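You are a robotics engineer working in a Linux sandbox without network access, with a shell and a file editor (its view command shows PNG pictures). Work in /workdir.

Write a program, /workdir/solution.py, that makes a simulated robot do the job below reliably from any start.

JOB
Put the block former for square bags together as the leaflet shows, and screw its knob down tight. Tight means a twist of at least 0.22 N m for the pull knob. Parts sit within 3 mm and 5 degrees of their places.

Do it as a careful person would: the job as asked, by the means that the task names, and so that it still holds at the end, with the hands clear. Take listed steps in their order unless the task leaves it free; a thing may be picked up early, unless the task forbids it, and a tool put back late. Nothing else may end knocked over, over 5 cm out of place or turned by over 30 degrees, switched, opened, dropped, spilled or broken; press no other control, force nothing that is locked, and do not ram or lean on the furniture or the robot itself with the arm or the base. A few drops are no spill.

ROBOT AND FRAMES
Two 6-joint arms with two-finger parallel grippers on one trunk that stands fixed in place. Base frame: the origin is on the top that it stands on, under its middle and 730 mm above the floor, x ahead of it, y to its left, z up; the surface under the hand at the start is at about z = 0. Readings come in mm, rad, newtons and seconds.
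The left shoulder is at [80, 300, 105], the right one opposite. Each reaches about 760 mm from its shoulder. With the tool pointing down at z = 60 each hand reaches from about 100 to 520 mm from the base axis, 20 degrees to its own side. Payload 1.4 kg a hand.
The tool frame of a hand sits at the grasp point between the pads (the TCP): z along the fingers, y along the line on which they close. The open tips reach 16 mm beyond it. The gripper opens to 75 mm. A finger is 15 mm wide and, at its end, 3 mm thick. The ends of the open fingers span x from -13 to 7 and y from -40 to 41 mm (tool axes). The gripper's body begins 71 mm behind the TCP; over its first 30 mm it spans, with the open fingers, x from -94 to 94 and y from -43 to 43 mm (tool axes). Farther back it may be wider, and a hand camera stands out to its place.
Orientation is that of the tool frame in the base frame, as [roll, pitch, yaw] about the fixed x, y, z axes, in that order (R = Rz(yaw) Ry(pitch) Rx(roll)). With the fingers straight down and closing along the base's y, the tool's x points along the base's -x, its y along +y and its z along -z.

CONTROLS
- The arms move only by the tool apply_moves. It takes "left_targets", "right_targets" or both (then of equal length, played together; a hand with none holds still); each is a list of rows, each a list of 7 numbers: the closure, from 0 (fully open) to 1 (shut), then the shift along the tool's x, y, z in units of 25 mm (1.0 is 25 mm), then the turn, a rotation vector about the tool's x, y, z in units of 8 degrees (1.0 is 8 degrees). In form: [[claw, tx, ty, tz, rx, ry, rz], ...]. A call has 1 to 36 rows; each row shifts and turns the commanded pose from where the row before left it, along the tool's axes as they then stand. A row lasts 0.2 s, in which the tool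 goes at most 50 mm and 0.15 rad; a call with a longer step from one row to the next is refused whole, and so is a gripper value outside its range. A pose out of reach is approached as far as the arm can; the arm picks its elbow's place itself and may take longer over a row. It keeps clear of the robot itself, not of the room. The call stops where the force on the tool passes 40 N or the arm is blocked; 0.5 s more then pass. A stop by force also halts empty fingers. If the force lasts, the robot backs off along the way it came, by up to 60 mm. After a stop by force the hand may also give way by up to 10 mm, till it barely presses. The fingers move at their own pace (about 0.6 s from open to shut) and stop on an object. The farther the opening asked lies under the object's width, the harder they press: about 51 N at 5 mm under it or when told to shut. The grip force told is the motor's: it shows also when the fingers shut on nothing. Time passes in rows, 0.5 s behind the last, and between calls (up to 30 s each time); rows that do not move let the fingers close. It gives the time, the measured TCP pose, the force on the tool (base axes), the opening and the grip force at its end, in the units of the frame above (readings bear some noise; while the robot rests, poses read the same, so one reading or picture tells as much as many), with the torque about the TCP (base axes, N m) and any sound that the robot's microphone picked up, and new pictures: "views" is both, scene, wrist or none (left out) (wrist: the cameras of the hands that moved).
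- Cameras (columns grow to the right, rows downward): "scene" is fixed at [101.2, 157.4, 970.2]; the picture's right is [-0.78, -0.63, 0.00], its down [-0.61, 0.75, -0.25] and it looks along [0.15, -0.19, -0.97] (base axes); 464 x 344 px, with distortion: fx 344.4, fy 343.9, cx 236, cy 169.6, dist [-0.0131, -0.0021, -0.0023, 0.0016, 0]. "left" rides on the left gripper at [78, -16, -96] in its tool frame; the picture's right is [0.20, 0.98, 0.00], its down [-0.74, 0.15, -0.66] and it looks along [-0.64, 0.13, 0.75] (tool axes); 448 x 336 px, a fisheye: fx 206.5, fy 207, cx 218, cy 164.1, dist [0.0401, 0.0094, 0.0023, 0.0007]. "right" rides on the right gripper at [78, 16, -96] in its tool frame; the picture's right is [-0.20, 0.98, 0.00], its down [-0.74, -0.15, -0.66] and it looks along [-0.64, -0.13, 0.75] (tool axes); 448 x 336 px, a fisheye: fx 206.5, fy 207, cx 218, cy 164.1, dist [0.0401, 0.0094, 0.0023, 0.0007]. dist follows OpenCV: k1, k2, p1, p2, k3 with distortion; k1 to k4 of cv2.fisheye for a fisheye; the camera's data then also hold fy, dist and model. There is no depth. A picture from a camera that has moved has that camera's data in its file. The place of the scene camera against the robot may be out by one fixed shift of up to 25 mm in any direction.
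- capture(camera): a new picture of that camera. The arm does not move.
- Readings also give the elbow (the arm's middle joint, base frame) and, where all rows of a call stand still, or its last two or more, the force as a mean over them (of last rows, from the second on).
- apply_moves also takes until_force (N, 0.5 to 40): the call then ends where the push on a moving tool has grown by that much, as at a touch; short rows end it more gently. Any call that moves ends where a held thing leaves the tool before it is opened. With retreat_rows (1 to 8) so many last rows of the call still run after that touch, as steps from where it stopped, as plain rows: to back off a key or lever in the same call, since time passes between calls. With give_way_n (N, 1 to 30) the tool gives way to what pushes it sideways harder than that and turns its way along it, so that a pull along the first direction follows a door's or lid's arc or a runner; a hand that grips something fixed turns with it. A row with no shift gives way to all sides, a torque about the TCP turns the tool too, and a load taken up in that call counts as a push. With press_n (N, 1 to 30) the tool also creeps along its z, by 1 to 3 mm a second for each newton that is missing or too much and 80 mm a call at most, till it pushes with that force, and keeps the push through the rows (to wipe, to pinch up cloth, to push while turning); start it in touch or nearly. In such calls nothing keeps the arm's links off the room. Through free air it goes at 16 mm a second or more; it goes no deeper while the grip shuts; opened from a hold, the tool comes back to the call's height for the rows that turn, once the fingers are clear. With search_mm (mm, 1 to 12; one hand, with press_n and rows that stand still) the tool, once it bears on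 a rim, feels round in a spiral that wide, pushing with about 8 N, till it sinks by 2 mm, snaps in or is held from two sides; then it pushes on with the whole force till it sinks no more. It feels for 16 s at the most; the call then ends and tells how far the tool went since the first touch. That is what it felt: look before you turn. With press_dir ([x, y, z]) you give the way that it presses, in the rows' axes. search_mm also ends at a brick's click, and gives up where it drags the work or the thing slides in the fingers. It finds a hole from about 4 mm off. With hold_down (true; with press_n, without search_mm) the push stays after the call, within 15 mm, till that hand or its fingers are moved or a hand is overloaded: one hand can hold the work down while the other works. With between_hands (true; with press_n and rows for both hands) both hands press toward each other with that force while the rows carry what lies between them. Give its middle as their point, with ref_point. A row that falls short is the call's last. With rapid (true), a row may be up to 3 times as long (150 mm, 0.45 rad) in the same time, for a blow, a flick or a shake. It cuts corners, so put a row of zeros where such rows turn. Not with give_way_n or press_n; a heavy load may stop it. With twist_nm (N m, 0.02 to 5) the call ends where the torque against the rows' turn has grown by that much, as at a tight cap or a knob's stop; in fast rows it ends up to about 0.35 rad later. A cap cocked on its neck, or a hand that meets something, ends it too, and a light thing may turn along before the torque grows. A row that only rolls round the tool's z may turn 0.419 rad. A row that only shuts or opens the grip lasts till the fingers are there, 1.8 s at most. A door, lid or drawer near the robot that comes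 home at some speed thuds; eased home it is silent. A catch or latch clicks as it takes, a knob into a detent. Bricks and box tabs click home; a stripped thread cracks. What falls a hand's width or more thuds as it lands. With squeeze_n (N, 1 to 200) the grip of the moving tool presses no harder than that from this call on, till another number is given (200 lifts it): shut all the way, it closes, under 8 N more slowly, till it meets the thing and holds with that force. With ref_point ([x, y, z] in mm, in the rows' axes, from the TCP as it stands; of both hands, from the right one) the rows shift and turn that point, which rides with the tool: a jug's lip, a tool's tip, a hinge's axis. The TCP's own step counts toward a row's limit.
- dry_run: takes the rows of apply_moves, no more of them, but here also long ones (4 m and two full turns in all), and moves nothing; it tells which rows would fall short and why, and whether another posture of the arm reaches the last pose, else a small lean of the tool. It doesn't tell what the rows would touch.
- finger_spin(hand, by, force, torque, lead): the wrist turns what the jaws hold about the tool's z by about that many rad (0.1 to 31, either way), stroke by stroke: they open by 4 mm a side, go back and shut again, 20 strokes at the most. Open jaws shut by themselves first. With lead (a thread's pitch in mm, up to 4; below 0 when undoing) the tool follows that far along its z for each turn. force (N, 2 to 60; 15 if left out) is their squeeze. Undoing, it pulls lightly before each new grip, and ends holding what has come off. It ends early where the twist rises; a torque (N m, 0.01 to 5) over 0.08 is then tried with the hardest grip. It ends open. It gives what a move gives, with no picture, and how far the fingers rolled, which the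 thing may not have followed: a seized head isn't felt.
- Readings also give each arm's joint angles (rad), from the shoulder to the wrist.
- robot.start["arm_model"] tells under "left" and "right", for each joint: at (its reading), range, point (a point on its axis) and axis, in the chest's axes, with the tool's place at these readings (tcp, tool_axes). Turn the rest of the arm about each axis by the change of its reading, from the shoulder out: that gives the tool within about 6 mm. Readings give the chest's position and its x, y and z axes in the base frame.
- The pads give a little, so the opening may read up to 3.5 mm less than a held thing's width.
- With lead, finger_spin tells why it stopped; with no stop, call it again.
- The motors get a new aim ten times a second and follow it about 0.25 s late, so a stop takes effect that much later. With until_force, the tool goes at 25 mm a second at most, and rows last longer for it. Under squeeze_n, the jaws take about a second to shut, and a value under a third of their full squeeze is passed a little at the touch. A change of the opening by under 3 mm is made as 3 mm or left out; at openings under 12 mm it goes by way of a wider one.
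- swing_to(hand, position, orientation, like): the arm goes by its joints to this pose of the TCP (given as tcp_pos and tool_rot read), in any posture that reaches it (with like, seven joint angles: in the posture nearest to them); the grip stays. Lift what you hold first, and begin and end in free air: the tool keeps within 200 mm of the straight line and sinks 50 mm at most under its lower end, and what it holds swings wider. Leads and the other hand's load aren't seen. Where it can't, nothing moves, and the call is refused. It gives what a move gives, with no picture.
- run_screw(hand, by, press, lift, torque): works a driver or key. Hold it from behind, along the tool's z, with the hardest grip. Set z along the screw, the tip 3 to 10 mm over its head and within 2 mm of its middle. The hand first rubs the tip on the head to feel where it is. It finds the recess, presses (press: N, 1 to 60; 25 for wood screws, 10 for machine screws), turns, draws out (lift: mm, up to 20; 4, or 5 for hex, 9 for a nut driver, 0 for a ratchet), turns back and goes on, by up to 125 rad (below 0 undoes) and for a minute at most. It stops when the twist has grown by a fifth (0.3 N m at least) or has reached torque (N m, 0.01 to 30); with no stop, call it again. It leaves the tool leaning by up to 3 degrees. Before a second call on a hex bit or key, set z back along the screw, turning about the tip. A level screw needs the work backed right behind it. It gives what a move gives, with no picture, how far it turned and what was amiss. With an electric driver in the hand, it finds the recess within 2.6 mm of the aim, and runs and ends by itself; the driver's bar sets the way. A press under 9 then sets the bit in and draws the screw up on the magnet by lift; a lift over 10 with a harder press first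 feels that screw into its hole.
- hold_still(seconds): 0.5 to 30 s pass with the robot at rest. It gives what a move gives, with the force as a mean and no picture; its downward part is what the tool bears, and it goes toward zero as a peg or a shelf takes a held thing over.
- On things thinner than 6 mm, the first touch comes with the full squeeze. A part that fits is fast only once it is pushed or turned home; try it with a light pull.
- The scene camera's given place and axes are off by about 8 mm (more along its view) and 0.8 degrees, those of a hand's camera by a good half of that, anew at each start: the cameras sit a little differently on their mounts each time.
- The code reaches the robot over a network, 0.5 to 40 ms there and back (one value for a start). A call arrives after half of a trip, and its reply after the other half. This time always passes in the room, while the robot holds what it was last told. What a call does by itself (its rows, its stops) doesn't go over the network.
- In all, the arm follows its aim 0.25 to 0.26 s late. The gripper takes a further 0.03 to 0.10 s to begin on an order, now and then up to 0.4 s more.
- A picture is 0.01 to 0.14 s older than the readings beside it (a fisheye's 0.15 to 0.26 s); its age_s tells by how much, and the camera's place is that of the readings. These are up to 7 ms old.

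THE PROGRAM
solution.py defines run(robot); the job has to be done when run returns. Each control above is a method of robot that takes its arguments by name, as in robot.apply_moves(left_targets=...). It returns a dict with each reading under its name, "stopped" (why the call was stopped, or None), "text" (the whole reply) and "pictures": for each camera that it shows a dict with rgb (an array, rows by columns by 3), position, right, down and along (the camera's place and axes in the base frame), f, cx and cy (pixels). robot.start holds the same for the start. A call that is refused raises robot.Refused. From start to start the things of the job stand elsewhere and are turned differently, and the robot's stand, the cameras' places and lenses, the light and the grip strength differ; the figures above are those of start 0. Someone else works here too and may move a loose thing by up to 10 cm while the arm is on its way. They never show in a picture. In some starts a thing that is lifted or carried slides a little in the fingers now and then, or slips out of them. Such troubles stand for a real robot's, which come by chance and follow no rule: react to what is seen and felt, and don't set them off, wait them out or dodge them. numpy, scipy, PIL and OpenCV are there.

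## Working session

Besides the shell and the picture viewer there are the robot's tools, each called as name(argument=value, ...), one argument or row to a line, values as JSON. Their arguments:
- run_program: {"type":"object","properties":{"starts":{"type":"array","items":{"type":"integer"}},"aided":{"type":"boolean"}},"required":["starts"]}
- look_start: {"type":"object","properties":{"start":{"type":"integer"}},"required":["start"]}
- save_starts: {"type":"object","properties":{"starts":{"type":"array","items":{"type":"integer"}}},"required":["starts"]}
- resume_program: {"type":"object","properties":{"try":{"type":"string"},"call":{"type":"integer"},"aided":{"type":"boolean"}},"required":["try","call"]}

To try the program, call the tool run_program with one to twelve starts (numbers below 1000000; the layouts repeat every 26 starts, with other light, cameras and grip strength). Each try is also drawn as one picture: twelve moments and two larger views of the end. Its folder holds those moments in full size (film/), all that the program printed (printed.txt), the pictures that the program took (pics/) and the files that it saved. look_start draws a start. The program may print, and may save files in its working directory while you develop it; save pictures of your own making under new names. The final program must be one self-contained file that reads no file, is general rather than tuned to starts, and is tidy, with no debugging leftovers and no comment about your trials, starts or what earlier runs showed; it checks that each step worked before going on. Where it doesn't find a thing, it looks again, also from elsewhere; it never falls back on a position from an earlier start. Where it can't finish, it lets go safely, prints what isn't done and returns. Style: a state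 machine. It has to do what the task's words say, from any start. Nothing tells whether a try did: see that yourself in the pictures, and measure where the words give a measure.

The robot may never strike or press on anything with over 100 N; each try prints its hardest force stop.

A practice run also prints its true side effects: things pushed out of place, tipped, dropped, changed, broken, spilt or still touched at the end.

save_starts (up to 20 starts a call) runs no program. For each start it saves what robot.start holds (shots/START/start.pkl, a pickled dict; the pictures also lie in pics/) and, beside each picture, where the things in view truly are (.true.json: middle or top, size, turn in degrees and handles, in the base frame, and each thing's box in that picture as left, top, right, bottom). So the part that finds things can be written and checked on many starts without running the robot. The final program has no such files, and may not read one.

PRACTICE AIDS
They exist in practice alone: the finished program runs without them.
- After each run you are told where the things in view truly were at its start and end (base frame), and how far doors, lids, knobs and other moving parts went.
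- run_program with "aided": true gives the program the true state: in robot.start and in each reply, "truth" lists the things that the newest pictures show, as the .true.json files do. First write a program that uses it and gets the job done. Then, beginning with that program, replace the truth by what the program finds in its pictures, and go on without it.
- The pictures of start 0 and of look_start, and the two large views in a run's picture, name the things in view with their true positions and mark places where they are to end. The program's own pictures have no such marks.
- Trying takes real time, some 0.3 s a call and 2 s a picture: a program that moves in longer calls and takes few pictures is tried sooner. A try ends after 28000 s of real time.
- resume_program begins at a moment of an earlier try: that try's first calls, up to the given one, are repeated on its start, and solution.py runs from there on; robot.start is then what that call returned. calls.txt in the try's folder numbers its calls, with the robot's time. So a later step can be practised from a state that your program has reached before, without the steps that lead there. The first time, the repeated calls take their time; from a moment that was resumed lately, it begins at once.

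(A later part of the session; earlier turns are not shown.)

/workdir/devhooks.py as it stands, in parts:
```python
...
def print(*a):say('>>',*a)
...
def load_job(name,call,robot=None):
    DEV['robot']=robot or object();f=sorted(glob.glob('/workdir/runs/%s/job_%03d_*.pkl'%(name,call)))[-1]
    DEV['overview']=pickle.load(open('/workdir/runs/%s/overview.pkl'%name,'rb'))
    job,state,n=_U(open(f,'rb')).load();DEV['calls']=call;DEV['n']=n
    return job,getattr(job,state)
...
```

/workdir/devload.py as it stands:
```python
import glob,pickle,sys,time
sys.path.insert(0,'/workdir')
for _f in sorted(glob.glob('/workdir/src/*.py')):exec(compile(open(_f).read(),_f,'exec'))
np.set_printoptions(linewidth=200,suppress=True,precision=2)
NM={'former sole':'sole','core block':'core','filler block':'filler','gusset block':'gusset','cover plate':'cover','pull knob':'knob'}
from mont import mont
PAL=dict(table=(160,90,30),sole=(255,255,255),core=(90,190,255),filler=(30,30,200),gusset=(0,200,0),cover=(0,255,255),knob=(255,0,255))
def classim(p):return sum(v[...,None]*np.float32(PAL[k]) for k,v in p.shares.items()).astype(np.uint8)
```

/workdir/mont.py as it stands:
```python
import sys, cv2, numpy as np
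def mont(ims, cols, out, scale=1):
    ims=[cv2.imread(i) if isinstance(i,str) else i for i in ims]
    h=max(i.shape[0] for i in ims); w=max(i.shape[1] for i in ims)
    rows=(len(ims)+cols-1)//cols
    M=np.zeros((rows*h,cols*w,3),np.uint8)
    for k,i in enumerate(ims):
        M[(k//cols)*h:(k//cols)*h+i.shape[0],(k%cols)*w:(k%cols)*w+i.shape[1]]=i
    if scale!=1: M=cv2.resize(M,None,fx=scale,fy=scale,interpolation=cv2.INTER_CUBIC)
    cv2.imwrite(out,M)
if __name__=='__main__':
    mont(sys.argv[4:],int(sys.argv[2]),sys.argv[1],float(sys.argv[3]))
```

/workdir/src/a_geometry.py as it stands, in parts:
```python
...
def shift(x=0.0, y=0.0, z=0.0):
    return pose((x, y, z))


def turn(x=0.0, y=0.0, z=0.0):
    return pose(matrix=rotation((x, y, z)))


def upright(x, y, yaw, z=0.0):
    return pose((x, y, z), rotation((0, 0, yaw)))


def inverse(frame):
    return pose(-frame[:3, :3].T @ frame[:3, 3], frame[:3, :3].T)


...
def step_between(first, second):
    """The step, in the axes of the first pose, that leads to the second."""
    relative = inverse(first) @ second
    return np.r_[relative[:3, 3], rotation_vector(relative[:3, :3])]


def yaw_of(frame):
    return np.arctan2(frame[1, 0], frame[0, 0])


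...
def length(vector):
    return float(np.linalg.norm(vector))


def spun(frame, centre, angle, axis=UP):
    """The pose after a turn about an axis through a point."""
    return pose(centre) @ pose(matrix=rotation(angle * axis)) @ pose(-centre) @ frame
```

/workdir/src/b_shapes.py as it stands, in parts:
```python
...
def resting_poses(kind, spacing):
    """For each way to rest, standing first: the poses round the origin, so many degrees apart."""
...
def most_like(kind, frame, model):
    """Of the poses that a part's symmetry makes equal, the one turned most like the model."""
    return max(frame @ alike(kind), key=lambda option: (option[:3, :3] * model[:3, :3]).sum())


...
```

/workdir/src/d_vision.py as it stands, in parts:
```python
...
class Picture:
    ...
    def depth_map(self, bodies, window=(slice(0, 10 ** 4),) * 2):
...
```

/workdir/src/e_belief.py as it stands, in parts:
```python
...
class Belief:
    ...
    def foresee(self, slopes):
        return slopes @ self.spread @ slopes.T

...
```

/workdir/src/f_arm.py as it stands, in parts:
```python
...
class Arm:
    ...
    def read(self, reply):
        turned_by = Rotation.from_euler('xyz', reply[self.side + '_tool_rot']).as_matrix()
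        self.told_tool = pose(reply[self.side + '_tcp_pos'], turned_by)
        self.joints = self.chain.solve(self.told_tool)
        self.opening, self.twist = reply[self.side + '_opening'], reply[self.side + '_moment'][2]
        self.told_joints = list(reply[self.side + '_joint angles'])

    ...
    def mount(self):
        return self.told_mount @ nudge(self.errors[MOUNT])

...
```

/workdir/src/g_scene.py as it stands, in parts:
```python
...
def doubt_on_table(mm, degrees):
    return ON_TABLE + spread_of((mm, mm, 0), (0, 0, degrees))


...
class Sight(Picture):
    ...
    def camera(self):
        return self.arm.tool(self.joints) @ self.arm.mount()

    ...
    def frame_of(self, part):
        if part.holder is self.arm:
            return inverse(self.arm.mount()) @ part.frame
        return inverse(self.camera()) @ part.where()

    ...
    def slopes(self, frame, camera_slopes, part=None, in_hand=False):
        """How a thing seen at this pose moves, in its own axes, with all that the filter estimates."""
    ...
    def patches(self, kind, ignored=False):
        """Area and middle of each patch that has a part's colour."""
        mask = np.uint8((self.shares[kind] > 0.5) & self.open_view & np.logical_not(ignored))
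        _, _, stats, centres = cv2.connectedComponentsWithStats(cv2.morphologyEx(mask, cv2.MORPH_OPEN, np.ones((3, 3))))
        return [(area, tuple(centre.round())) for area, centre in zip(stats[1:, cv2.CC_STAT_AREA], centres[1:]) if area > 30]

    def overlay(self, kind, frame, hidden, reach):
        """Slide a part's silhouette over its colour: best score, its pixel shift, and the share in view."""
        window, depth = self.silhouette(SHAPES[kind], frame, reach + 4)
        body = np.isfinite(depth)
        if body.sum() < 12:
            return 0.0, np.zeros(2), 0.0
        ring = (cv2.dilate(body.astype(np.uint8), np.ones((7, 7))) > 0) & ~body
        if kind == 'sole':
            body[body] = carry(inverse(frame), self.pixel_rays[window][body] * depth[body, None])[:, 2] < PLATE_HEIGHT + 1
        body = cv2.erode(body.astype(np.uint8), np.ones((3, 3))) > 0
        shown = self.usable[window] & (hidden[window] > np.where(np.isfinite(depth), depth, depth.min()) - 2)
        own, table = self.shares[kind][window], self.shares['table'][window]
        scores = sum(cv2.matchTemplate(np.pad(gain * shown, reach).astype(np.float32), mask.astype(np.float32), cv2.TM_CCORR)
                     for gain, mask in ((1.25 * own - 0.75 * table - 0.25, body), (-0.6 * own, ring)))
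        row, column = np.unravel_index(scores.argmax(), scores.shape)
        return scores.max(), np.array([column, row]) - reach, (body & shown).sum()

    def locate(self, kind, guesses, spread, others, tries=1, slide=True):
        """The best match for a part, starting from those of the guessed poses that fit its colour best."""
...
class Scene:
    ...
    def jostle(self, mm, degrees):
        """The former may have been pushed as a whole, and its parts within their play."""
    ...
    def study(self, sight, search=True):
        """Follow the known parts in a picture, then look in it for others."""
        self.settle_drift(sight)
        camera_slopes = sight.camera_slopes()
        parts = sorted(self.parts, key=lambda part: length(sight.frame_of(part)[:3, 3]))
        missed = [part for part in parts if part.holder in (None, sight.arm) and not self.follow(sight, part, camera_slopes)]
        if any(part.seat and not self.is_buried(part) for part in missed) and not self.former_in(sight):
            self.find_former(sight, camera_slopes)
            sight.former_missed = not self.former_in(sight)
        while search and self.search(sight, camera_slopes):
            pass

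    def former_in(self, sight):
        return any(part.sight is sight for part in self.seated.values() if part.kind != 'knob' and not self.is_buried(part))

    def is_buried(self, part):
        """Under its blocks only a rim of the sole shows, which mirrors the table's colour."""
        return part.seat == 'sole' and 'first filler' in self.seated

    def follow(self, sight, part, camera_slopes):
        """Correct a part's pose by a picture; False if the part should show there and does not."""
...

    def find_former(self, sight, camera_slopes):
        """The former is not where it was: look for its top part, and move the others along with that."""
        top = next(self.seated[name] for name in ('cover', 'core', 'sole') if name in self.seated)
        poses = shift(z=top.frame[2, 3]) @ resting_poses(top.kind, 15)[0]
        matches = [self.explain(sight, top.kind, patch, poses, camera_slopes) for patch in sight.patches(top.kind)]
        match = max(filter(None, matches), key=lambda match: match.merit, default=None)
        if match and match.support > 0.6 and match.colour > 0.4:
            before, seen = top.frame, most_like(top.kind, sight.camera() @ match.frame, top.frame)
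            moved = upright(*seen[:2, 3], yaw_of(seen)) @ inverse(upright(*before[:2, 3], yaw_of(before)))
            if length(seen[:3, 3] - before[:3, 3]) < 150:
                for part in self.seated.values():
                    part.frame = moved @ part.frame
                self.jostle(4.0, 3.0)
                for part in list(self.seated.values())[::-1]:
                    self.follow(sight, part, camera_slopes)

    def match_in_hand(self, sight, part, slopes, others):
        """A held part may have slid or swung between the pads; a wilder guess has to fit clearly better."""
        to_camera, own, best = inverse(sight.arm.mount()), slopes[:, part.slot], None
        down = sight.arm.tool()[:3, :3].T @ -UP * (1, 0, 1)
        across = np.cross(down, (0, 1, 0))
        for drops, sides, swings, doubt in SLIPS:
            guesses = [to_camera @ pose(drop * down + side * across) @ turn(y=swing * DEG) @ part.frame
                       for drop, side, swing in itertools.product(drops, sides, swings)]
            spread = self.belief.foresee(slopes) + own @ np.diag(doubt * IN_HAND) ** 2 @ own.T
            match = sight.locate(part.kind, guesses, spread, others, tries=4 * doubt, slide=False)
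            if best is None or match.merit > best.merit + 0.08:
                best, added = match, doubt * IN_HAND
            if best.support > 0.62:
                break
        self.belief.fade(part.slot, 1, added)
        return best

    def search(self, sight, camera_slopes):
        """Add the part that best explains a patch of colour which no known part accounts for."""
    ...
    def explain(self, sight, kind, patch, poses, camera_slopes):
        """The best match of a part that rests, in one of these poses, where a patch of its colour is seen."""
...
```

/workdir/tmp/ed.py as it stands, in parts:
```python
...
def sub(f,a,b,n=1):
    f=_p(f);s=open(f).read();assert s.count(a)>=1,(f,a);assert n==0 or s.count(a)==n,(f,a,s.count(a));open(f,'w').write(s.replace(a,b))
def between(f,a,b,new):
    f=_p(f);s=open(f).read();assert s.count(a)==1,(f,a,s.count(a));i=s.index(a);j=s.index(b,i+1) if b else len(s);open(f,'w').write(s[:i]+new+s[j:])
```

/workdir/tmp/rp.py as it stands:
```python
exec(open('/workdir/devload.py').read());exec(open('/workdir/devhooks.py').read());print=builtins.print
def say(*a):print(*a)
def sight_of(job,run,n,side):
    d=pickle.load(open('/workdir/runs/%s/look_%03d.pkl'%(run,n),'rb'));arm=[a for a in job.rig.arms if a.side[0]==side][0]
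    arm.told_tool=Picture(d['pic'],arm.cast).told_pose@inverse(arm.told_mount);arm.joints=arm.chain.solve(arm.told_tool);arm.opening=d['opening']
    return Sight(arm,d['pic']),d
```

```bash
cd /workdir; cat src/d_vision.py; cat tmp/lg.py tmp/sm.py
```

```text
# ----------------------------------------------------------------------------
# Pictures, and fitting a shape's edges to them
# ----------------------------------------------------------------------------
# Mean and spread of redness, blueness and brightness, once the camera's cast is taken out
COLOURS = {'table': ((-0.13, 0.10, 4.72), (0.035, 0.028, 0.3)), 'sole': ((0.0, -0.01, 4.9), (0.025, 0.04, 0.3)),
           'core': ((0.20, -0.32, 4.4), (0.04, 0.06, 0.4)), 'filler': ((0.31, -0.21, 3.8), (0.07, 0.07, 0.42)),
           'gusset': ((-0.48, -0.27, 4.0), (0.12, 0.1, 0.45)), 'cover': ((0.22, -1.05, 4.6), (0.05, 0.22, 0.4)),
           'knob': ((-0.03, 0.03, 3.6), (0.06, 0.05, 0.42))}


def hues_of(rgb):
    red, green, blue = np.log(cv2.GaussianBlur(rgb.astype(np.float32), (0, 0), 0.6) + 6).transpose(2, 0, 1)
    return np.stack([red - green, blue - green, (red + green + blue) / 3], -1)


def colour_cast(rgb):
    """How a camera's colours are off, judged by the blue table top, which has to be in the picture."""
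    hues = hues_of(rgb).reshape(-1, 3)
    hues = hues[(hues[:, 2] > np.median(hues[:, 2]) - 0.3) & (hues[:, 1] > -0.08)]
    blueness = hues[:, 1] - hues[:, 0]
    table = hues[np.abs(blueness - np.percentile(blueness, 88) + 0.02) < 0.07]
    return np.median(table, axis=0) - COLOURS['table'][0]


def colour_shares(hues):
    """For each known colour, how likely each pixel is to show it."""
    odds = {name: (1 + (((hues - np.float32(mean)) / np.float32(spread)) ** 2).sum(-1) / 5) ** -4 / np.prod(spread)
            for name, (mean, spread) in COLOURS.items()}
    total = sum(odds.values()) + 0.5
    return {name: (value / total).astype(np.float32) for name, value in odds.items()}


class Picture:
    def __init__(self, data, cast):
        rgb = data['rgb'].astype(np.float32)
        self.height, self.width = rgb.shape[:2]
        self.focal = np.array([data['f'], data.get('fy', data['f'])])
        self.middle = np.array([data['cx'], data['cy']])
        self.lens = np.array(data.get('dist', [0.0] * 5))
        self.fisheye = data.get('model') == 'fisheye'
        u, _, v = np.linalg.svd(np.array([data['right'], data['down'], data['along']]).T)
        self.told_pose = pose(data['position'], u @ v)
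        unlit = (cv2.blur(rgb.max(2), (3, 3)) < 9).astype(np.uint8)
        rows, columns = np.indices(unlit.shape)
        unlit[np.hypot(columns - self.middle[0], rows - self.middle[1]) < 0.45 * self.width] = 0
        unlit *= self.fisheye
        self.usable = self.open_view = cv2.erode(1 - unlit, np.ones((7, 7), np.uint8), borderValue=0) > 0
        self.pixel_rays = self.rays(np.stack([columns, rows], -1))
        self.shares = colour_shares(hues_of(rgb) - np.float32(cast))
        grey = rgb.mean(2, keepdims=True)
        self.tones = np.concatenate([grey, 1.5 * (rgb - grey)], 2) * np.float32(np.exp(-cast[2]))

    def camera(self):
        return self.told_pose

    def project(self, points):
        """Pixels of points given in the camera's frame."""
        k = self.lens
        if self.fisheye:
            aside = np.maximum(np.hypot(points[..., 0], points[..., 1]), 1e-9)
            angle = np.minimum(np.arctan2(aside, points[..., 2]), 1.7)
            a2 = angle * angle
            bent = angle * (1 + a2 * (k[0] + a2 * (k[1] + a2 * (k[2] + a2 * k[3]))))
            return points[..., :2] * (bent / aside)[..., None] * self.focal + self.middle
        flat = points[..., :2] / np.maximum(points[..., 2:], 1e-3)
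        r2 = np.minimum((flat * flat).sum(-1, keepdims=True), 1.5)
        return flat * (1 + r2 * (k[0] + r2 * k[1])) * self.focal + self.middle

    def rays(self, pixels):
        """Unit rays through pixels, in the camera's frame."""
        flat = (np.asarray(pixels, float) - self.middle) / self.focal
        bent = np.maximum(np.linalg.norm(flat, axis=-1), 1e-9)
        k, size = self.lens, bent
        for _ in range(8):
            a2 = size * size
            size = bent / (1 + a2 * (k[0] + a2 * (k[1] + self.fisheye * a2 * (k[2] + a2 * k[3]))))
        angle = size if self.fisheye else np.arctan(size)
        return np.concatenate([flat * (np.sin(angle) / bent)[..., None], np.cos(angle)[..., None]], -1)

    def inside(self, pixels):
        column, row = np.round(pixels[..., 0]).astype(int), np.round(pixels[..., 1]).astype(int)
        within = (column >= 0) & (column < self.width) & (row >= 0) & (row < self.height)
        return within & self.usable[np.clip(row, 0, self.height - 1), np.clip(column, 0, self.width - 1)]

    def look_up(self, image, pixels):
        """The values of an image at pixels; NaN outside the open view."""
        columns = np.clip(np.round(pixels[..., 0]), 0, self.width - 1).astype(int)
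        rows = np.clip(np.round(pixels[..., 1]), 0, self.height - 1).astype(int)
        return np.where(self.open_view[rows, columns], image[rows, columns], np.nan)

    def window(self, shape, frame, pad):
        """The rows and columns in which a shape may show."""
        pixels = self.project(carry(frame, shape.skeleton))
        low = np.clip(pixels.min(0) - pad - 2, 0, (self.width, self.height)).astype(int)
        high = np.clip(pixels.max(0) + pad + 3, 0, (self.width, self.height)).astype(int)
        return slice(low[1], high[1]), slice(low[0], high[0])

    def silhouette(self, shape, frame, pad):
        """A window round a shape, and the shape's distance at each of its pixels."""
        window = self.window(shape, frame, pad)
        return window, self.depth_map([(shape, frame)], window)[window]

    def depth_map(self, bodies, window=(slice(0, 10 ** 4),) * 2):
        depth = np.full((self.height, self.width), np.inf)
        for shape, frame in bodies:
            part = tuple(slice(max(a.start, b.start), min(a.stop, b.stop))
                         for a, b in zip(window, self.window(shape, frame, 0)))
            rays = self.pixel_rays[part]
            if rays.size:
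                found = shape.entry(-frame[:3, :3].T @ frame[:3, 3], rays.reshape(-1, 3) @ frame[:3, :3])
                depth[part] = np.minimum(depth[part], found.reshape(rays.shape[:2]))
        return depth


def sample(image, pixels):
    grid = pixels.astype(np.float32).reshape(len(pixels), -1, 2)
    values = cv2.remap(image, grid[..., 0], grid[..., 1], cv2.INTER_LINEAR, borderMode=cv2.BORDER_REPLICATE)
    return values.reshape(pixels.shape[:-1] + image.shape[2:])


def hit_distance(rays, bodies, grow=0.0):
    """How far rays from the camera go before they meet one of the (shape, pose) bodies."""
    nearest = np.full(len(rays), np.inf)
    for shape, frame in bodies:
        centre = carry(frame, shape.centre)
        size = np.linalg.norm(rays, axis=1)
        close = np.linalg.norm(np.cross(rays, centre), axis=1) < (shape.radius + grow + 1) * size
        if close.any():
            eye = -frame[:3, :3].T @ frame[:3, 3]
            nearest[close] = np.minimum(nearest[close], shape.entry(eye, rays[close] @ frame[:3, :3], grow))
    return nearest


class EdgeView:
    """The edge points of a shape that a camera sees, with their pixels, normals and weights."""

    def __init__(self, picture, shape, frame, others):
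        points, along = carry(frame, shape.points), shape.along @ frame[:3, :3].T
        pixels = picture.project(points)
        tangent = (picture.project(points + 0.5 * along) - pixels) / 0.5
        scale = np.linalg.norm(tangent, axis=1)
        seen = picture.inside(pixels) & (scale > 0.12)
        seen[seen] = hit_distance(points[seen], [(shape, frame)], -0.12) > 1
        aside = np.cross(points[seen], along[seen])
        aside *= 0.2 / np.linalg.norm(aside, axis=1, keepdims=True)
        outline = seen.copy()
        outline[seen] = np.isinf(np.maximum(*[hit_distance(points[seen] + side * aside, [(shape, frame)])
                                              for side in (1, -1)]))
        if shape.outline_only:
            seen &= outline
        seen[seen] = hit_distance(points[seen], others, -0.1) > 1
        seen[seen] = hit_distance(points[seen], others, 1.5) > 1 - 4 / np.linalg.norm(points[seen], axis=1)
        self.local, self.pixels, self.outline = shape.points[seen], pixels[seen], outline[seen]
        self.tangent = tangent[seen] / scale[seen, None]
        self.normal = np.stack([-self.tangent[:, 1], self.tangent[:, 0]], 1)
        offset = self.pixels[None] - self.pixels[:, None]
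        across = np.abs((offset * self.normal[:, None]).sum(2))
        beside = np.abs((offset * self.tangent[:, None]).sum(2)) < 0.5 + 1.5 * scale[seen][None]
        parallel, owner = np.abs(self.tangent @ self.tangent.T), shape.owner[seen]
        rival = beside & (owner[None] != owner[:, None]) & (parallel > 0.85) & ((across > 0.35) | (parallel < 0.997))
        room = np.where(rival, across, 99).min(1, initial=99)
        self.room = np.where(self.outline, np.maximum(room, 6), room)
        self.weight = np.where(room > 2.5, 1, np.where(self.outline, 0.4, 0.04)) * np.minimum(scale[seen], 1.3)


def find_steps(image, view, reach):
    """Offset along its normal, and strength, of the colour step nearest each edge point."""
    offsets = np.arange(-reach - 1.5, reach + 1.6, 0.5)
    lines = view.pixels[:, None] + offsets[None, :, None] * view.normal[:, None]
    profile = sum(sample(image, lines + side * view.tangent[:, None]) for side in (-1.0, 0.0, 1.0)) / 3
    profile = profile.reshape(len(lines), len(offsets), -1)
    slope = np.linalg.norm(profile[:, 4:] + profile[:, 3:-1] - profile[:, 1:-3] - profile[:, :-4], axis=2) / 2
    where = offsets[3:-3]
    left, mid, right = slope[:, :-2], slope[:, 1:-1], slope[:, 2:]
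    width = np.clip(0.5 * view.room, 1.0, 0.7 * reach)[:, None]
    merit = np.where((mid >= left) & (mid > right), mid * np.exp(-0.5 * (where / width) ** 2), 0)
    best = merit.argmax(1)
    pick = np.arange(len(best)), best
    bend = np.minimum(left[pick] - 2 * mid[pick] + right[pick], -1e-6)
    found = where[best] + 0.5 * np.clip(0.5 * (left[pick] - right[pick]) / bend, -1, 1)
    return found, np.where(merit[pick] > 0, mid[pick], 0)


def edge_slopes(picture, frame, local, normal):
    """How each edge pixel moves along its normal with a step of the shape, in the shape's axes."""
    points = carry(frame, local)
    pixels = picture.project(points)
    push = np.stack([((picture.project(points + 0.05 * axis) - pixels) * normal).sum(1) / 0.05
                     for axis in frame[:3, :3].T], 1)
    return np.hstack([push, np.cross(local, push)]), pixels


class Match:
    """The pose of a shape that best fits the edges in a picture, near a guess of known spread."""

    def __init__(self, picture, shape, guess, spread, start, others, reaches):
        self.frame, self.support, self.surprise = start, 0.0, 0.0
        self.range = length(carry(start, shape.centre))
        prior = np.linalg.inv(spread)
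        for reach in reaches:
            self.view = view = EdgeView(picture, shape, self.frame, others)
            if view.weight.sum() < 3:
                return
            offset, strength = find_steps(picture.tones, view, reach)
            found = view.pixels + offset[:, None] * view.normal
            self.clarity = strength ** 2 / (strength ** 2 + 9 ** 2)
            for sweep in range(3):
                slopes, pixels = edge_slopes(picture, self.frame, view.local, view.normal)
                self.miss = miss = ((found - pixels) * view.normal).sum(1)
                width = max(0.4, reach / (2.5 + 1.5 * sweep))
                weight = view.weight * self.clarity / (1 + (miss / width) ** 2) / max(0.5, reach / 4) ** 2
                information, pull = slopes.T @ (slopes * weight[:, None]), slopes.T @ (weight * miss)
                home = step_between(self.frame, guess)
                self.frame = self.frame @ nudge(np.linalg.solve(information + prior, pull + prior @ home))
        counts = view.weight * np.where(view.outline, 1, 0.5)
        expected = np.where(view.outline, 1, 0.25 + 0.75 * self.clarity)
        self.support = counts @ (self.clarity / (1 + (miss / 0.8) ** 4)) / (counts @ expected)
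        sight_line = self.frame[:3, :3].T @ carry(self.frame, shape.centre)
        floor = np.diag(np.r_[np.full(3, 0.0012 * self.range), np.full(3, (0.1 + 0.001 * self.range) * DEG)] ** 2)
        floor[:3, :3] += np.outer(sight_line, sight_line) * 0.004 ** 2
        soften = np.linalg.inv(np.eye(6) + information @ floor)
        self.information, self.rest = soften @ information, soften @ -prior @ step_between(self.frame, guess)
        self.pull = self.pull_toward(guess)
        self.surprise = step_between(guess, self.frame) @ np.linalg.solve(spread + floor, step_between(guess, self.frame))

    def pull_toward(self, frame):
        return self.rest + self.information @ step_between(frame, self.frame)
import sys,re
run,a,b=sys.argv[1],int(sys.argv[2]),int(sys.argv[3]);w=int(sys.argv[4]) if len(sys.argv)>4 else 200
skip=sys.argv[5] if len(sys.argv)>5 else 'creep|settle'
for l in open('/workdir/runs/%s/log.txt'%run):
    m=re.match(r'\[(\d+) ',l)
    if m and a<=int(m[1])<=b and not re.search(skip,l):print(l.rstrip()[:w])
import sys,re,glob
for run in sorted(sum([glob.glob('/workdir/runs/%s*'%a) for a in sys.argv[1:]],[])):
    out=[];n=0;miss=0;tight=0
    for l in open(run+'/log.txt'):
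        l=l.rstrip();m=re.match(r'\[(\d+) t\d+\] +(.*)',l)
        if not m:out.append(l[:150]);continue
        c,t=m[1],m[2]
        if t.startswith('>> the') and 'takes' in t:
            w=t.split();out.append('%s:%s%s%s'%(c,w[2][0],w[6][:3].upper(),'' if 'seat' in t else '~'))
        elif t.startswith('>>'):out.append('\n   %s %s'%(c,t[3:130].replace('the commanded pose is now the measured one','')))
        elif t.startswith('REPLY') and 'torque grew' not in t and 'held thing left' not in t:out.append('\n   %s %s'%(c,t[:140]))
        elif t.startswith(('REACH','CRASH')):out.append('\n   %s %s'%(c,t[:300]))
        elif t=='STATE try_again':out.append('miss')
        elif t=='STATE tighten':out.append('T')
        elif t=='STATE wind':n+=1
        elif t.startswith(('STATE seek','STATE reach_knob','STATE put_away','STATE abandon')):out.append(t[6:])
        elif t.startswith('real'):out.append('(%s, %d strokes)'%(t,n))
    print('==',run.split('/')[-1],' '.join(out))
```

```bash
cd /workdir; python3 tmp/lg.py 028_start66 640 760 260 'creep|settle'
```

```text
[640 t1285]   wound 1452 twist 0.00
[640 t1285] STATE wind
[642 t1292] look 124 r kno= s0.84 c0.70 u1, cov= s0.93 c0.80 u1, gus= FAIL s0.84 c0.24 u0, fil= FAIL s0.45 c-0.13 u1, cor= FAIL s0.72 c0.25 u0, sol= FAIL s0.00 c-5.46 u0, fil= FAIL s0.53 c-0.31 u3, gus= FAIL s0.00 c-0.35 u0
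[648 t1305]   wound 1590 twist 0.00
[648 t1305] STATE wind
[650 t1312] look 125 r kno= s0.82 c0.70 u1, cov= s0.94 c0.80 u1, gus= FAIL s0.44 c0.03 u2, fil= FAIL s0.59 c-0.12 u1, cor= s0.73 c0.32 u0, sol= FAIL s0.00 c-6.11 u0, fil= FAIL s0.00 c-0.17 u0, gus= FAIL s0.00 c-0.25 u0
[656 t1324]   wound 1728 twist 0.00
[656 t1324] STATE wind
[658 t1331] look 126 r kno= s0.84 c0.70 u1, cov= s0.94 c0.80 u1, gus= s0.72 c0.42 u1, fil= FAIL s0.47 c-0.11 u0, cor= FAIL s0.69 c0.27 u0, sol= FAIL s0.00 c-4.99 u0, fil= FAIL s0.00 c-0.22 u0, gus= FAIL s0.00 c-0.33 u0
[665 t1347]   wound 1864 twist 0.00
[665 t1347] STATE wind
[667 t1354] look 127 r kno= s0.85 c0.68 u12, cov= FAIL s0.37 c0.78 u8, gus= FAIL s0.40 c0.14 u2, fil= FAIL s0.21 c0.07 u1, cor= s0.59 c0.52 u1, sol= FAIL s0.00 c-0.65 u0, fil= FAIL s0.00 c0.18 u0, gus= FAIL s0.00 c-0.57 u0
[672 t1362]   wound 1879 twist 0.00
[672 t1362] STATE tighten
[674 t1366]   FIND_FORMER True [ 34.1   -9.59  -0.02  -0.04  -0.02 -12.34]
[674 t1366] look 128 r kno= s0.87 c0.64 u9, cov= FAIL s0.19 c0.86 u6, gus= FAIL s0.16 c0.20 u5, fil= FAIL s0.00 c-0.51 u0, cor= FAIL s0.00 c-17.27 u0, sol= FAIL s0.00 c-0.12 u0, fil= FAIL s0.00 c-0.09 u0, gus= FAIL s0.00 c0.00 u0, kno= s0.16 c0.21 u23, cov= s0
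[676 t1371] >> tighten: the jaws did not shut on the knob
[676 t1371]   MISFIT ccor[0.3, -0.0, 0.9] sfil[0.3, -0.3, 0.9] ffil[0.9, 0.1, 0.9] sgus[0.5, -0.7, 0.9] fgus[1.4, 0.1, 1.2] ccov[1.0, -0.3, 0.6] kkno[1.8, 0.7, 4.5] | TRUE gus(-56,-0,56|0) fil(-35,-1,56|0) cov(0,0,112|0) kno(0,0,135|83) cor(0,-1,56|0) fil(36,-
[676 t1371]   wound 1879 twist 0.00
[676 t1371] STATE recover
[679 t1376] STATE review
[681 t1379] look 129 r kno= FAIL s0.20 c-0.25 u19, cov= s0.60 c0.39 u6, gus= FAIL s0.39 c-0.29 u1, fil= FAIL s0.79 c-0.34 u8, cor= FAIL s0.85 c-0.10 u5, sol= FAIL s0.53 c-1.78 u1, fil= FAIL s0.86 c-0.51 u7, gus= FAIL s0.95 c-0.26 u19
[683 t1382] look 130 r kno= FAIL s0.15 c-0.28 u11, cov= FAIL s0.52 c0.42 u1, gus= FAIL s0.16 c-0.16 u3, fil= FAIL s0.89 c-0.33 u8, cor= s0.89 c-0.04 u5, sol= s0.80 c-1.08 u0, fil= FAIL s0.00 c-0.48 u0, gus= FAIL s0.95 c-0.25 u20
[685 t1385] look 131 r kno= FAIL s0.18 c0.01 u9, cov= s0.55 c0.42 u4, gus= FAIL s0.31 c-0.30 u1, fil= FAIL s0.00 c-2.65 u0, cor= FAIL s0.00 c-35.69 u0, sol= FAIL s0.00 c-2.86 u0, fil= FAIL s0.00 c-2.02 u0, gus= FAIL s0.00 c-0.40 u0
[688 t1395] look 132 l kno= FAIL s0.43 c0.67 u35, cov= FAIL s0.37 c0.67 u2, gus= FAIL s0.13 c-0.25 u8, cor= s0.72 c0.67 u15, sol= FAIL s0.02 c-5.85 u0, fil= FAIL s0.00 c-6.33 u0, gus= FAIL s0.00 c-0.50 u0
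[688 t1395]   FORGET knob [281. -35. 137.] knob
[688 t1395] STATE plan
[688 t1395] STATE seek
[690 t1398] look 133 l gus= FAIL s0.30 c0.61 u3, cov= s0.58 c0.65 u0, fil= FAIL s0.56 c0.04 u3, cor= FAIL s0.88 c-0.05 u0, sol= FAIL s0.05 c-0.54 u1, fil= FAIL s0.00 c-0.81 u0, gus= FAIL s0.00 c-0.05 u0
[692 t1402] look 134 l cov= FAIL s0.49 c0.76 u1, gus= s0.60 c0.32 u4, fil= FAIL s0.40 c-0.22 u1, cor= s0.73 c0.35 u2, sol= FAIL s0.17 c-0.54 u2, fil= FAIL s0.87 c-0.28 u3, gus= FAIL s0.23 c-0.62 u1
[695 t1412]   FIND_FORMER False [0. 0. 0. 0. 0. 0.]
[695 t1412] look 135 r cov= FAIL s0.33 c0.00 u2, gus= FAIL s0.52 c0.67 u2, sol= FAIL s0.15 c-1.24 u1
[697 t1416] look 136 r cov= s0.62 c0.79 u2, fil= FAIL s0.78 c-0.36 u1, cor= FAIL s0.31 c0.05 u1, fil= FAIL s0.75 c-0.29 u1, gus= FAIL s0.81 c-0.46 u5
[700 t1430] look 137 l cov= FAIL s0.54 c0.65 u1, cor= s0.88 c0.19 u8, sol= FAIL s0.34 c-0.38 u1, fil= FAIL s0.61 c-0.33 u4, gus= FAIL s0.26 c-0.81 u1
[702 t1438] look 138 l gus= s0.60 c0.61 u1, fil= FAIL s0.35 c-0.21 u1, cov= FAIL s0.40 c0.77 u1, cor= s0.73 c0.67 u0, sol= FAIL s0.21 c-0.58 u1, fil= FAIL s0.92 c-0.26 u1, gus= FAIL s0.43 c-0.37 u0
[705 t1448] look 139 r
[707 t1457] look 140 r
[710 t1469] look 141 l gus= s0.55 c0.86 u11, fil= FAIL s0.00 c-2.73 u0, cov= s0.67 c0.88 u2, cor= FAIL s0.00 c-8.75 u0, sol= FAIL s0.55 c-0.80 u0, fil= FAIL s0.00 c-1.56 u0, gus= FAIL s0.00 c-0.29 u0
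[713 t1477]   FIND_FORMER False [0. 0. 0. 0. 0. 0.]
[713 t1477] look 142 r gus= FAIL s0.34 c0.43 u2
[715 t1483] look 143 r
[718 t1490] look 144 l
[720 t1496]   FIND_FORMER False [0. 0. 0. 0. 0. 0.]
[720 t1496] look 145 l gus= FAIL s0.12 c-0.34 u0
[722 t1502] look 146 l
[722 t1502] STATE plan
[722 t1502] STATE seek
[724 t1507]   FIND_FORMER True [-24.18   0.1    0.06  -0.02  -0.03  -0.51]
[724 t1507] look 147 l cov= FAIL s0.46 c0.69 u2, gus= FAIL s0.44 c-0.21 u2, fil= FAIL s0.42 c-0.32 u0, cor= FAIL s0.69 c0.23 u0, sol= FAIL s0.03 c-0.45 u0, fil= FAIL s0.88 c-0.32 u8, gus= FAIL s0.27 c-0.85 u1, cov= s0.77 c0.91 u2, gus= s0.89 c0.96 u0, gus= s0.
[726 t1513] look 148 l cov= s0.90 c0.84 u1, gus= s0.84 c0.97 u1, fil= s0.88 c0.75 u0, cor= s0.83 c0.87 u0, sol= FAIL s0.24 c-0.03 u0, fil= s0.86 c0.71 u0, gus= s0.90 c0.91 u0
[729 t1522] look 149 r
[731 t1529] look 150 r cov= s0.69 c0.60 u2
[734 t1543] look 151 l cov= s0.94 c0.98 u3, cor= s0.89 c0.92 u2, fil= s0.89 c0.87 u2, gus= s0.76 c0.95 u0
[736 t1552] look 152 l gus= s0.64 c0.97 u0, cov= s0.87 c0.88 u1, fil= s0.86 c0.34 u0, cor= s0.82 c0.74 u1, sol= s0.56 c-0.65 u1, fil= s0.85 c0.14 u0, gus= s0.92 c0.81 u0
[739 t1561] look 153 r
[741 t1569]   FIND_FORMER False [0. 0. 0. 0. 0. 0.]
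[741 t1569] look 154 r cov= FAIL s0.07 c-0.99 u0, fil= FAIL s0.17 c-0.99 u4, gus= FAIL s0.22 c-0.98 u9
[744 t1581] look 155 l
[747 t1588]   FIND_FORMER False [0. 0. 0. 0. 0. 0.]
[747 t1588] look 156 r gus= FAIL s0.05 c-0.99 u0
[749 t1592] look 157 r
[752 t1599] look 158 l
[754 t1604]   FIND_FORMER False [0. 0. 0. 0. 0. 0.]
[754 t1604] look 159 l gus= FAIL s0.11 c-0.28 u0
[756 t1610] look 160 l
[756 t1610] STATE plan
[756 t1610] STATE seek
[758 t1617]   FIND_FORMER False [0. 0. 0. 0. 0. 0.]
[758 t1617] look 161 l cov= FAIL s0.06 c-0.91 u2, gus= FAIL s0.12 c-0.98 u2, fil= FAIL s0.09 c-0.99 u0, cor= FAIL s0.08 c-0.96 u2, sol= FAIL s0.52 c-0.43 u3, fil= FAIL s0.02 c-0.96 u0, gus= FAIL s0.02 c-0.99 u0
[760 t1622]   FIND_FORMER False [0. 0. 0. 0. 0. 0.]
[760 t1622] look 162 l cov= FAIL s0.13 c-0.26 u0, gus= FAIL s0.08 c-0.63 u0, fil= FAIL s0.11 c-0.62 u0, cor= FAIL s0.21 c-0.62 u0, sol= FAIL s0.08 c-0.45 u0, fil= FAIL s0.13 c-0.63 u0, gus= FAIL s0.14 c-0.72 u0
```

```bash
cd /workdir; R=runs/028_start66; python3 mont.py tmp/m.png 2 0.7 $R/dbg_126.jpg $R/dbg_127.jpg $R/dbg_128.jpg $R/dbg_132.jpg
```

```text
(no output)
```

View /workdir/tmp/m.png

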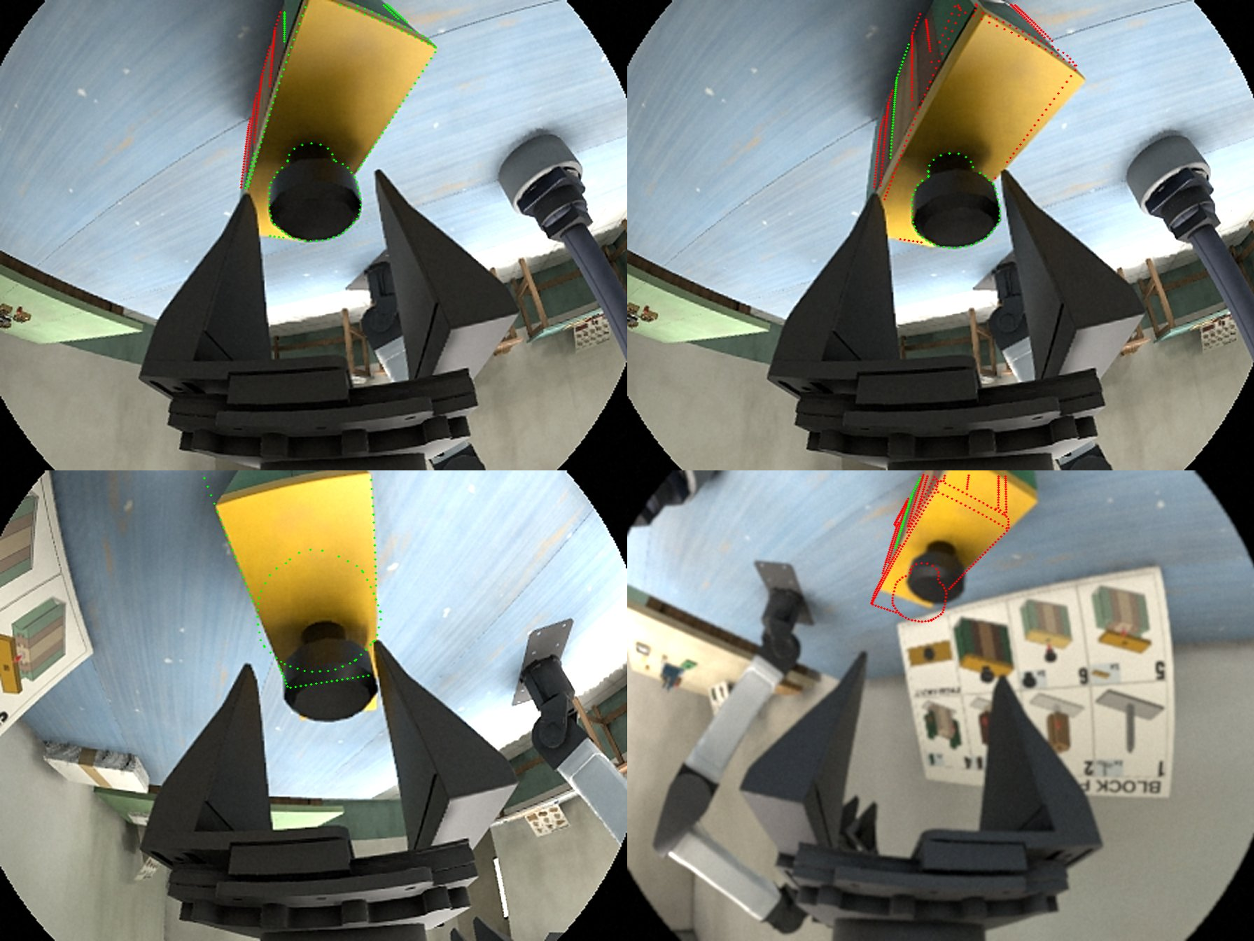

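```bash
cd /workdir; cp -r src tmp/src_028; cat > tmp/e1.py <<'EOF'
exec(open('tmp/ed.py').read())
between('g_scene','''        if any(part.seat and not self.is_buried(part) for part in missed) and not self.former_in(sight):''','''        while search and self.search(sight, camera_slopes):''','''        if any(part.seat and not self.is_buried(part) for part in missed):
            if self.top_part() in missed or not self.former_in(sight) or self.former_fit(sight).mean() < 0.55:
                self.find_former(sight, camera_slopes)
            sight.former_missed = not self.former_in(sight)
''')
between('g_scene','''    def find_former(self, sight, camera_slopes):''','''    def match_in_hand(self''','''    def top_part(self):
        return next(self.seated[name] for name in ('cover', 'core', 'sole') if name in self.seated)

    def former_fit(self, sight, moved=np.eye(4)):
        """For each pixel in which the former, moved so, should show: how well its colour agrees, from -1 to 1."""
        parts, others = list(self.seated.values()), [part for part in self.parts if not part.seat]
        depths = [np.minimum(sight.hand_depth, sight.depth_map([(part.shape, sight.frame_of(part)) for part in others]))]
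        depths += [sight.depth_map([(part.shape, inverse(sight.camera()) @ moved @ part.frame)]) for part in parts]
        front = np.argmin(depths, 0) * sight.usable
        return np.concatenate([[0]] + [sight.agreement(part.kind)[front == index] for index, part in enumerate(parts, 1)
                                       if not self.is_buried(part)])

    def find_former(self, sight, camera_slopes):
        """The former may have been turned or pushed: match its top part anew, and move the others along with that."""
        top = self.top_part()
        guess = sight.frame_of(top)
        others = [(part.shape, sight.frame_of(part)) for part in self.parts if part.seat in (None, 'knob')]
        spread = self.belief.foresee(sight.slopes(guess, camera_slopes, top)) + np.diag(doubt_on_table(10, 4) ** 2)
        matches = [sight.locate(top.kind, [guess @ turn(z=angle * DEG) for angle in angles], spread, others, tries=2)
                   for angles in np.arange(-90, 90, 6).reshape(-1, 5) + 15]
        poses = shift(z=top.frame[2, 3]) @ resting_poses(top.kind, 15)[0]
        matches += [self.explain(sight, top.kind, patch, poses, camera_slopes) for patch in sight.patches(top.kind)]
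        places = [most_like(top.kind, sight.camera() @ match.frame, top.frame) for match in matches
                  if match and match.support > 0.5 and match.colour > 0.4]
        moves = [upright(*place[:2, 3], yaw_of(place)) @ inverse(upright(*top.frame[:2, 3], yaw_of(top.frame)))
                 for place in places if length(place[:3, 3] - top.frame[:3, 3]) < 150]
        fit, moved = max(((self.former_fit(sight, moved), moved) for moved in [np.eye(4)] + moves), key=lambda pair: pair[0].sum())
        if fit.mean() > 0.5 and fit.sum() > self.former_fit(sight).sum() + 0.01 * len(fit) + 20:
            for part in self.seated.values():
                part.frame = moved @ part.frame
            self.jostle(4.0, 3.0)
            for part in list(self.seated.values())[::-1]:
                self.follow(sight, part, camera_slopes)

''')
sub('g_scene','''        own, table = self.shares[kind][window], self.shares['table'][window]
        scores = sum(cv2.matchTemplate(np.pad(gain * shown, reach).astype(np.float32), mask.astype(np.float32), cv2.TM_CCORR)
                     for gain, mask in ((1.25 * own - 0.75 * table - 0.25, body), (-0.6 * own, ring)))''','''        scores = sum(cv2.matchTemplate(np.pad(gain * shown, reach).astype(np.float32), mask.astype(np.float32), cv2.TM_CCORR)
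                     for gain, mask in ((self.agreement(kind, window), body), (-0.6 * self.shares[kind][window], ring)))''')
sub('g_scene','''    def overlay(self, kind''','''    def agreement(self, kind, window=slice(None)):
        """1 where a part's colour shows, -1 where the table does, and a little under 0 for anything else."""
        return 1.25 * self.shares[kind][window] - 0.75 * self.shares['table'][window] - 0.25

    def overlay(self, kind''')
EOF
python3 tmp/e1.py; cat tmp/ed.py
cat > tmp/ff.py <<'EOF'
exec(open('/workdir/tmp/rp.py').read())
import re,collections
def say(*a):pass
def cases(prefix):
    for run in sorted(glob.glob('/workdir/runs/%s*'%prefix)):
        name=run.split('/')[-1];state=None
        for l in open(run+'/log.txt'):
            m=re.match(r'\[(\d+) t\d+\] STATE (\w+)',l)
            if m:state=(int(m[1]),m[2])
            m=re.match(r'\[(\d+) t\d+\] look (\d+) (\w) (.*)',l)
            if m and '=' in m[4]:yield name,state,int(m[2]),m[3]
def setup(name,state,n,side):
    fs=[f for f in sorted(glob.glob('/workdir/runs/%s/job_%03d_*'%(name,state[0])))]
    job,_=load_job(name,state[0]);sight,d=sight_of(job,name,n,side);sc=job.scene
    if [(p.kind,p.holder is sight.arm,p.seat) for p in sc.parts]!=[(k,h,s) for k,f,h,s,_ in d['parts']]:return None
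    for p,(k,f,h,s,_) in zip(sc.parts,d['parts']):
        if h:p.frame=sight.arm.mount()@f
        elif not p.holder:p.frame=sight.camera()@f
    return job,sight,d
if __name__=='__main__':
    mode=sys.argv[1];N=int(sys.argv[2]);rng=np.random.default_rng(int(sys.argv[3]) if len(sys.argv)>3 else 0)
    cs=[c for c in cases('028') if not(c[0].endswith('66') and c[2]>126)];rng.shuffle(cs);k=0;stat=collections.Counter()
    for c in cs:
        r=setup(*c)
        if not r:continue
        job,sight,d=r;sc=job.scene
        fit=sc.former_fit(sight)
        if len(fit)<500:continue
        true=sc.top_part().frame.copy()
        if mode=='fit':print(c[0][-2:],c[1][1],c[2],len(sc.seated),len(fit),'%.2f'%fit.mean()) if fit.mean()<0.6 else None;stat[round(fit.mean(),1)]+=1
        else:
            mm,deg={'near':(15,20),'turn':(15,90),'far':(70,90),'none':(0,0)}[mode]
            dx,dy=rng.uniform(-mm,mm,2);da=rng.uniform(-deg,deg)*DEG
            for p in sc.seated.values():p.frame=shift(dx,dy)@spun(p.frame,true[:3,3],da)
            sc.jostle(2,3);t=time.process_time();sc.study(sight,False);t=time.process_time()-t
            top=sc.top_part();e=step_between(true,most_like(top.kind,top.frame,true));ok=length(e[:2])<3 and abs(e[5])<3*DEG
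            seen=sc.former_in(sight);key='ok' if ok else 'WRONG-seen' if seen else 'missed' if sight.former_missed else 'unnoticed'
            stat[key]+=1;stat['t']+=t
            if not ok:print(c[0][-2:],c[1][1],c[2],len(sc.seated),'px',len(fit),'fit0 %.2f'%fit.mean(),'pert %.0f %.0f %.0f'%(dx,dy,da/DEG),key,'err %.0f %.0f %.0f'%(e[0],e[1],e[5]/DEG),'fit %.2f'%sc.former_fit(sight).mean())
        k+=1
        if k>=N:break
    print(sorted(stat.items()))
EOF
export OMP_NUM_THREADS=1; time python3 tmp/ff.py fit 400
```

```text
def _p(f):return f if '.' in f else '/workdir/src/%s.py'%f
def sub(f,a,b,n=1):
    f=_p(f);s=open(f).read();assert s.count(a)>=1,(f,a);assert n==0 or s.count(a)==n,(f,a,s.count(a));open(f,'w').write(s.replace(a,b))
def between(f,a,b,new):
    f=_p(f);s=open(f).read();assert s.count(a)==1,(f,a,s.count(a));i=s.index(a);j=s.index(b,i+1) if b else len(s);open(f,'w').write(s[:i]+new+s[j:])
57 insert 59 4 1167 0.54
65 grasp 23 1 4084 0.30
56 grasp 29 1 3555 0.30
63 bring 24 1 1447 0.28
63 bring 51 2 1787 0.55
56 bring 68 5 844 0.55
61 bring 22 1 1266 0.23
65 approach 22 1 3251 0.38
63 align 60 2 1546 0.57
62 approach 27 1 3091 0.54
65 bring 54 4 575 0.43
54 grasp 52 3 2540 0.37
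63 bring 57 2 2565 0.58
59 set_down 43 3 1430 0.60
62 grasp 28 1 3858 0.43
60 insert 42 3 1144 0.57
62 bring 31 1 2624 0.43
70 grasp 19 1 1153 0.34
66 bring 32 1 2599 0.36
60 bring 22 1 1550 0.51
62 approach 22 1 2425 0.48
63 bring 79 4 687 0.41
63 grasp 64 3 2945 0.38
65 bring 25 1 725 0.50
66 insert 51 2 2753 0.40
70 bring 21 1 955 0.51
66 bring 38 1 1945 0.46
57 bring 25 1 1502 0.41
65 bring 52 4 1815 0.45
62 bring 30 1 1811 0.40
63 bring 80 4 2024 0.50
66 insert 73 4 997 0.54
56 bring 31 1 2050 0.45
63 bring 131 7 12666 0.56
57 insert 40 2 2788 0.59
[(np.float64(0.2), 1), (np.float64(0.3), 4), (np.float64(0.4), 12), (np.float64(0.5), 12), (np.float64(0.6), 19), (np.float64(0.7), 42), (np.float64(0.8), 143), (np.float64(0.9), 160), (np.float64(1.0), 7)]
real	1m47.845s
user	1m43.408s
sys	0m1.586s
```

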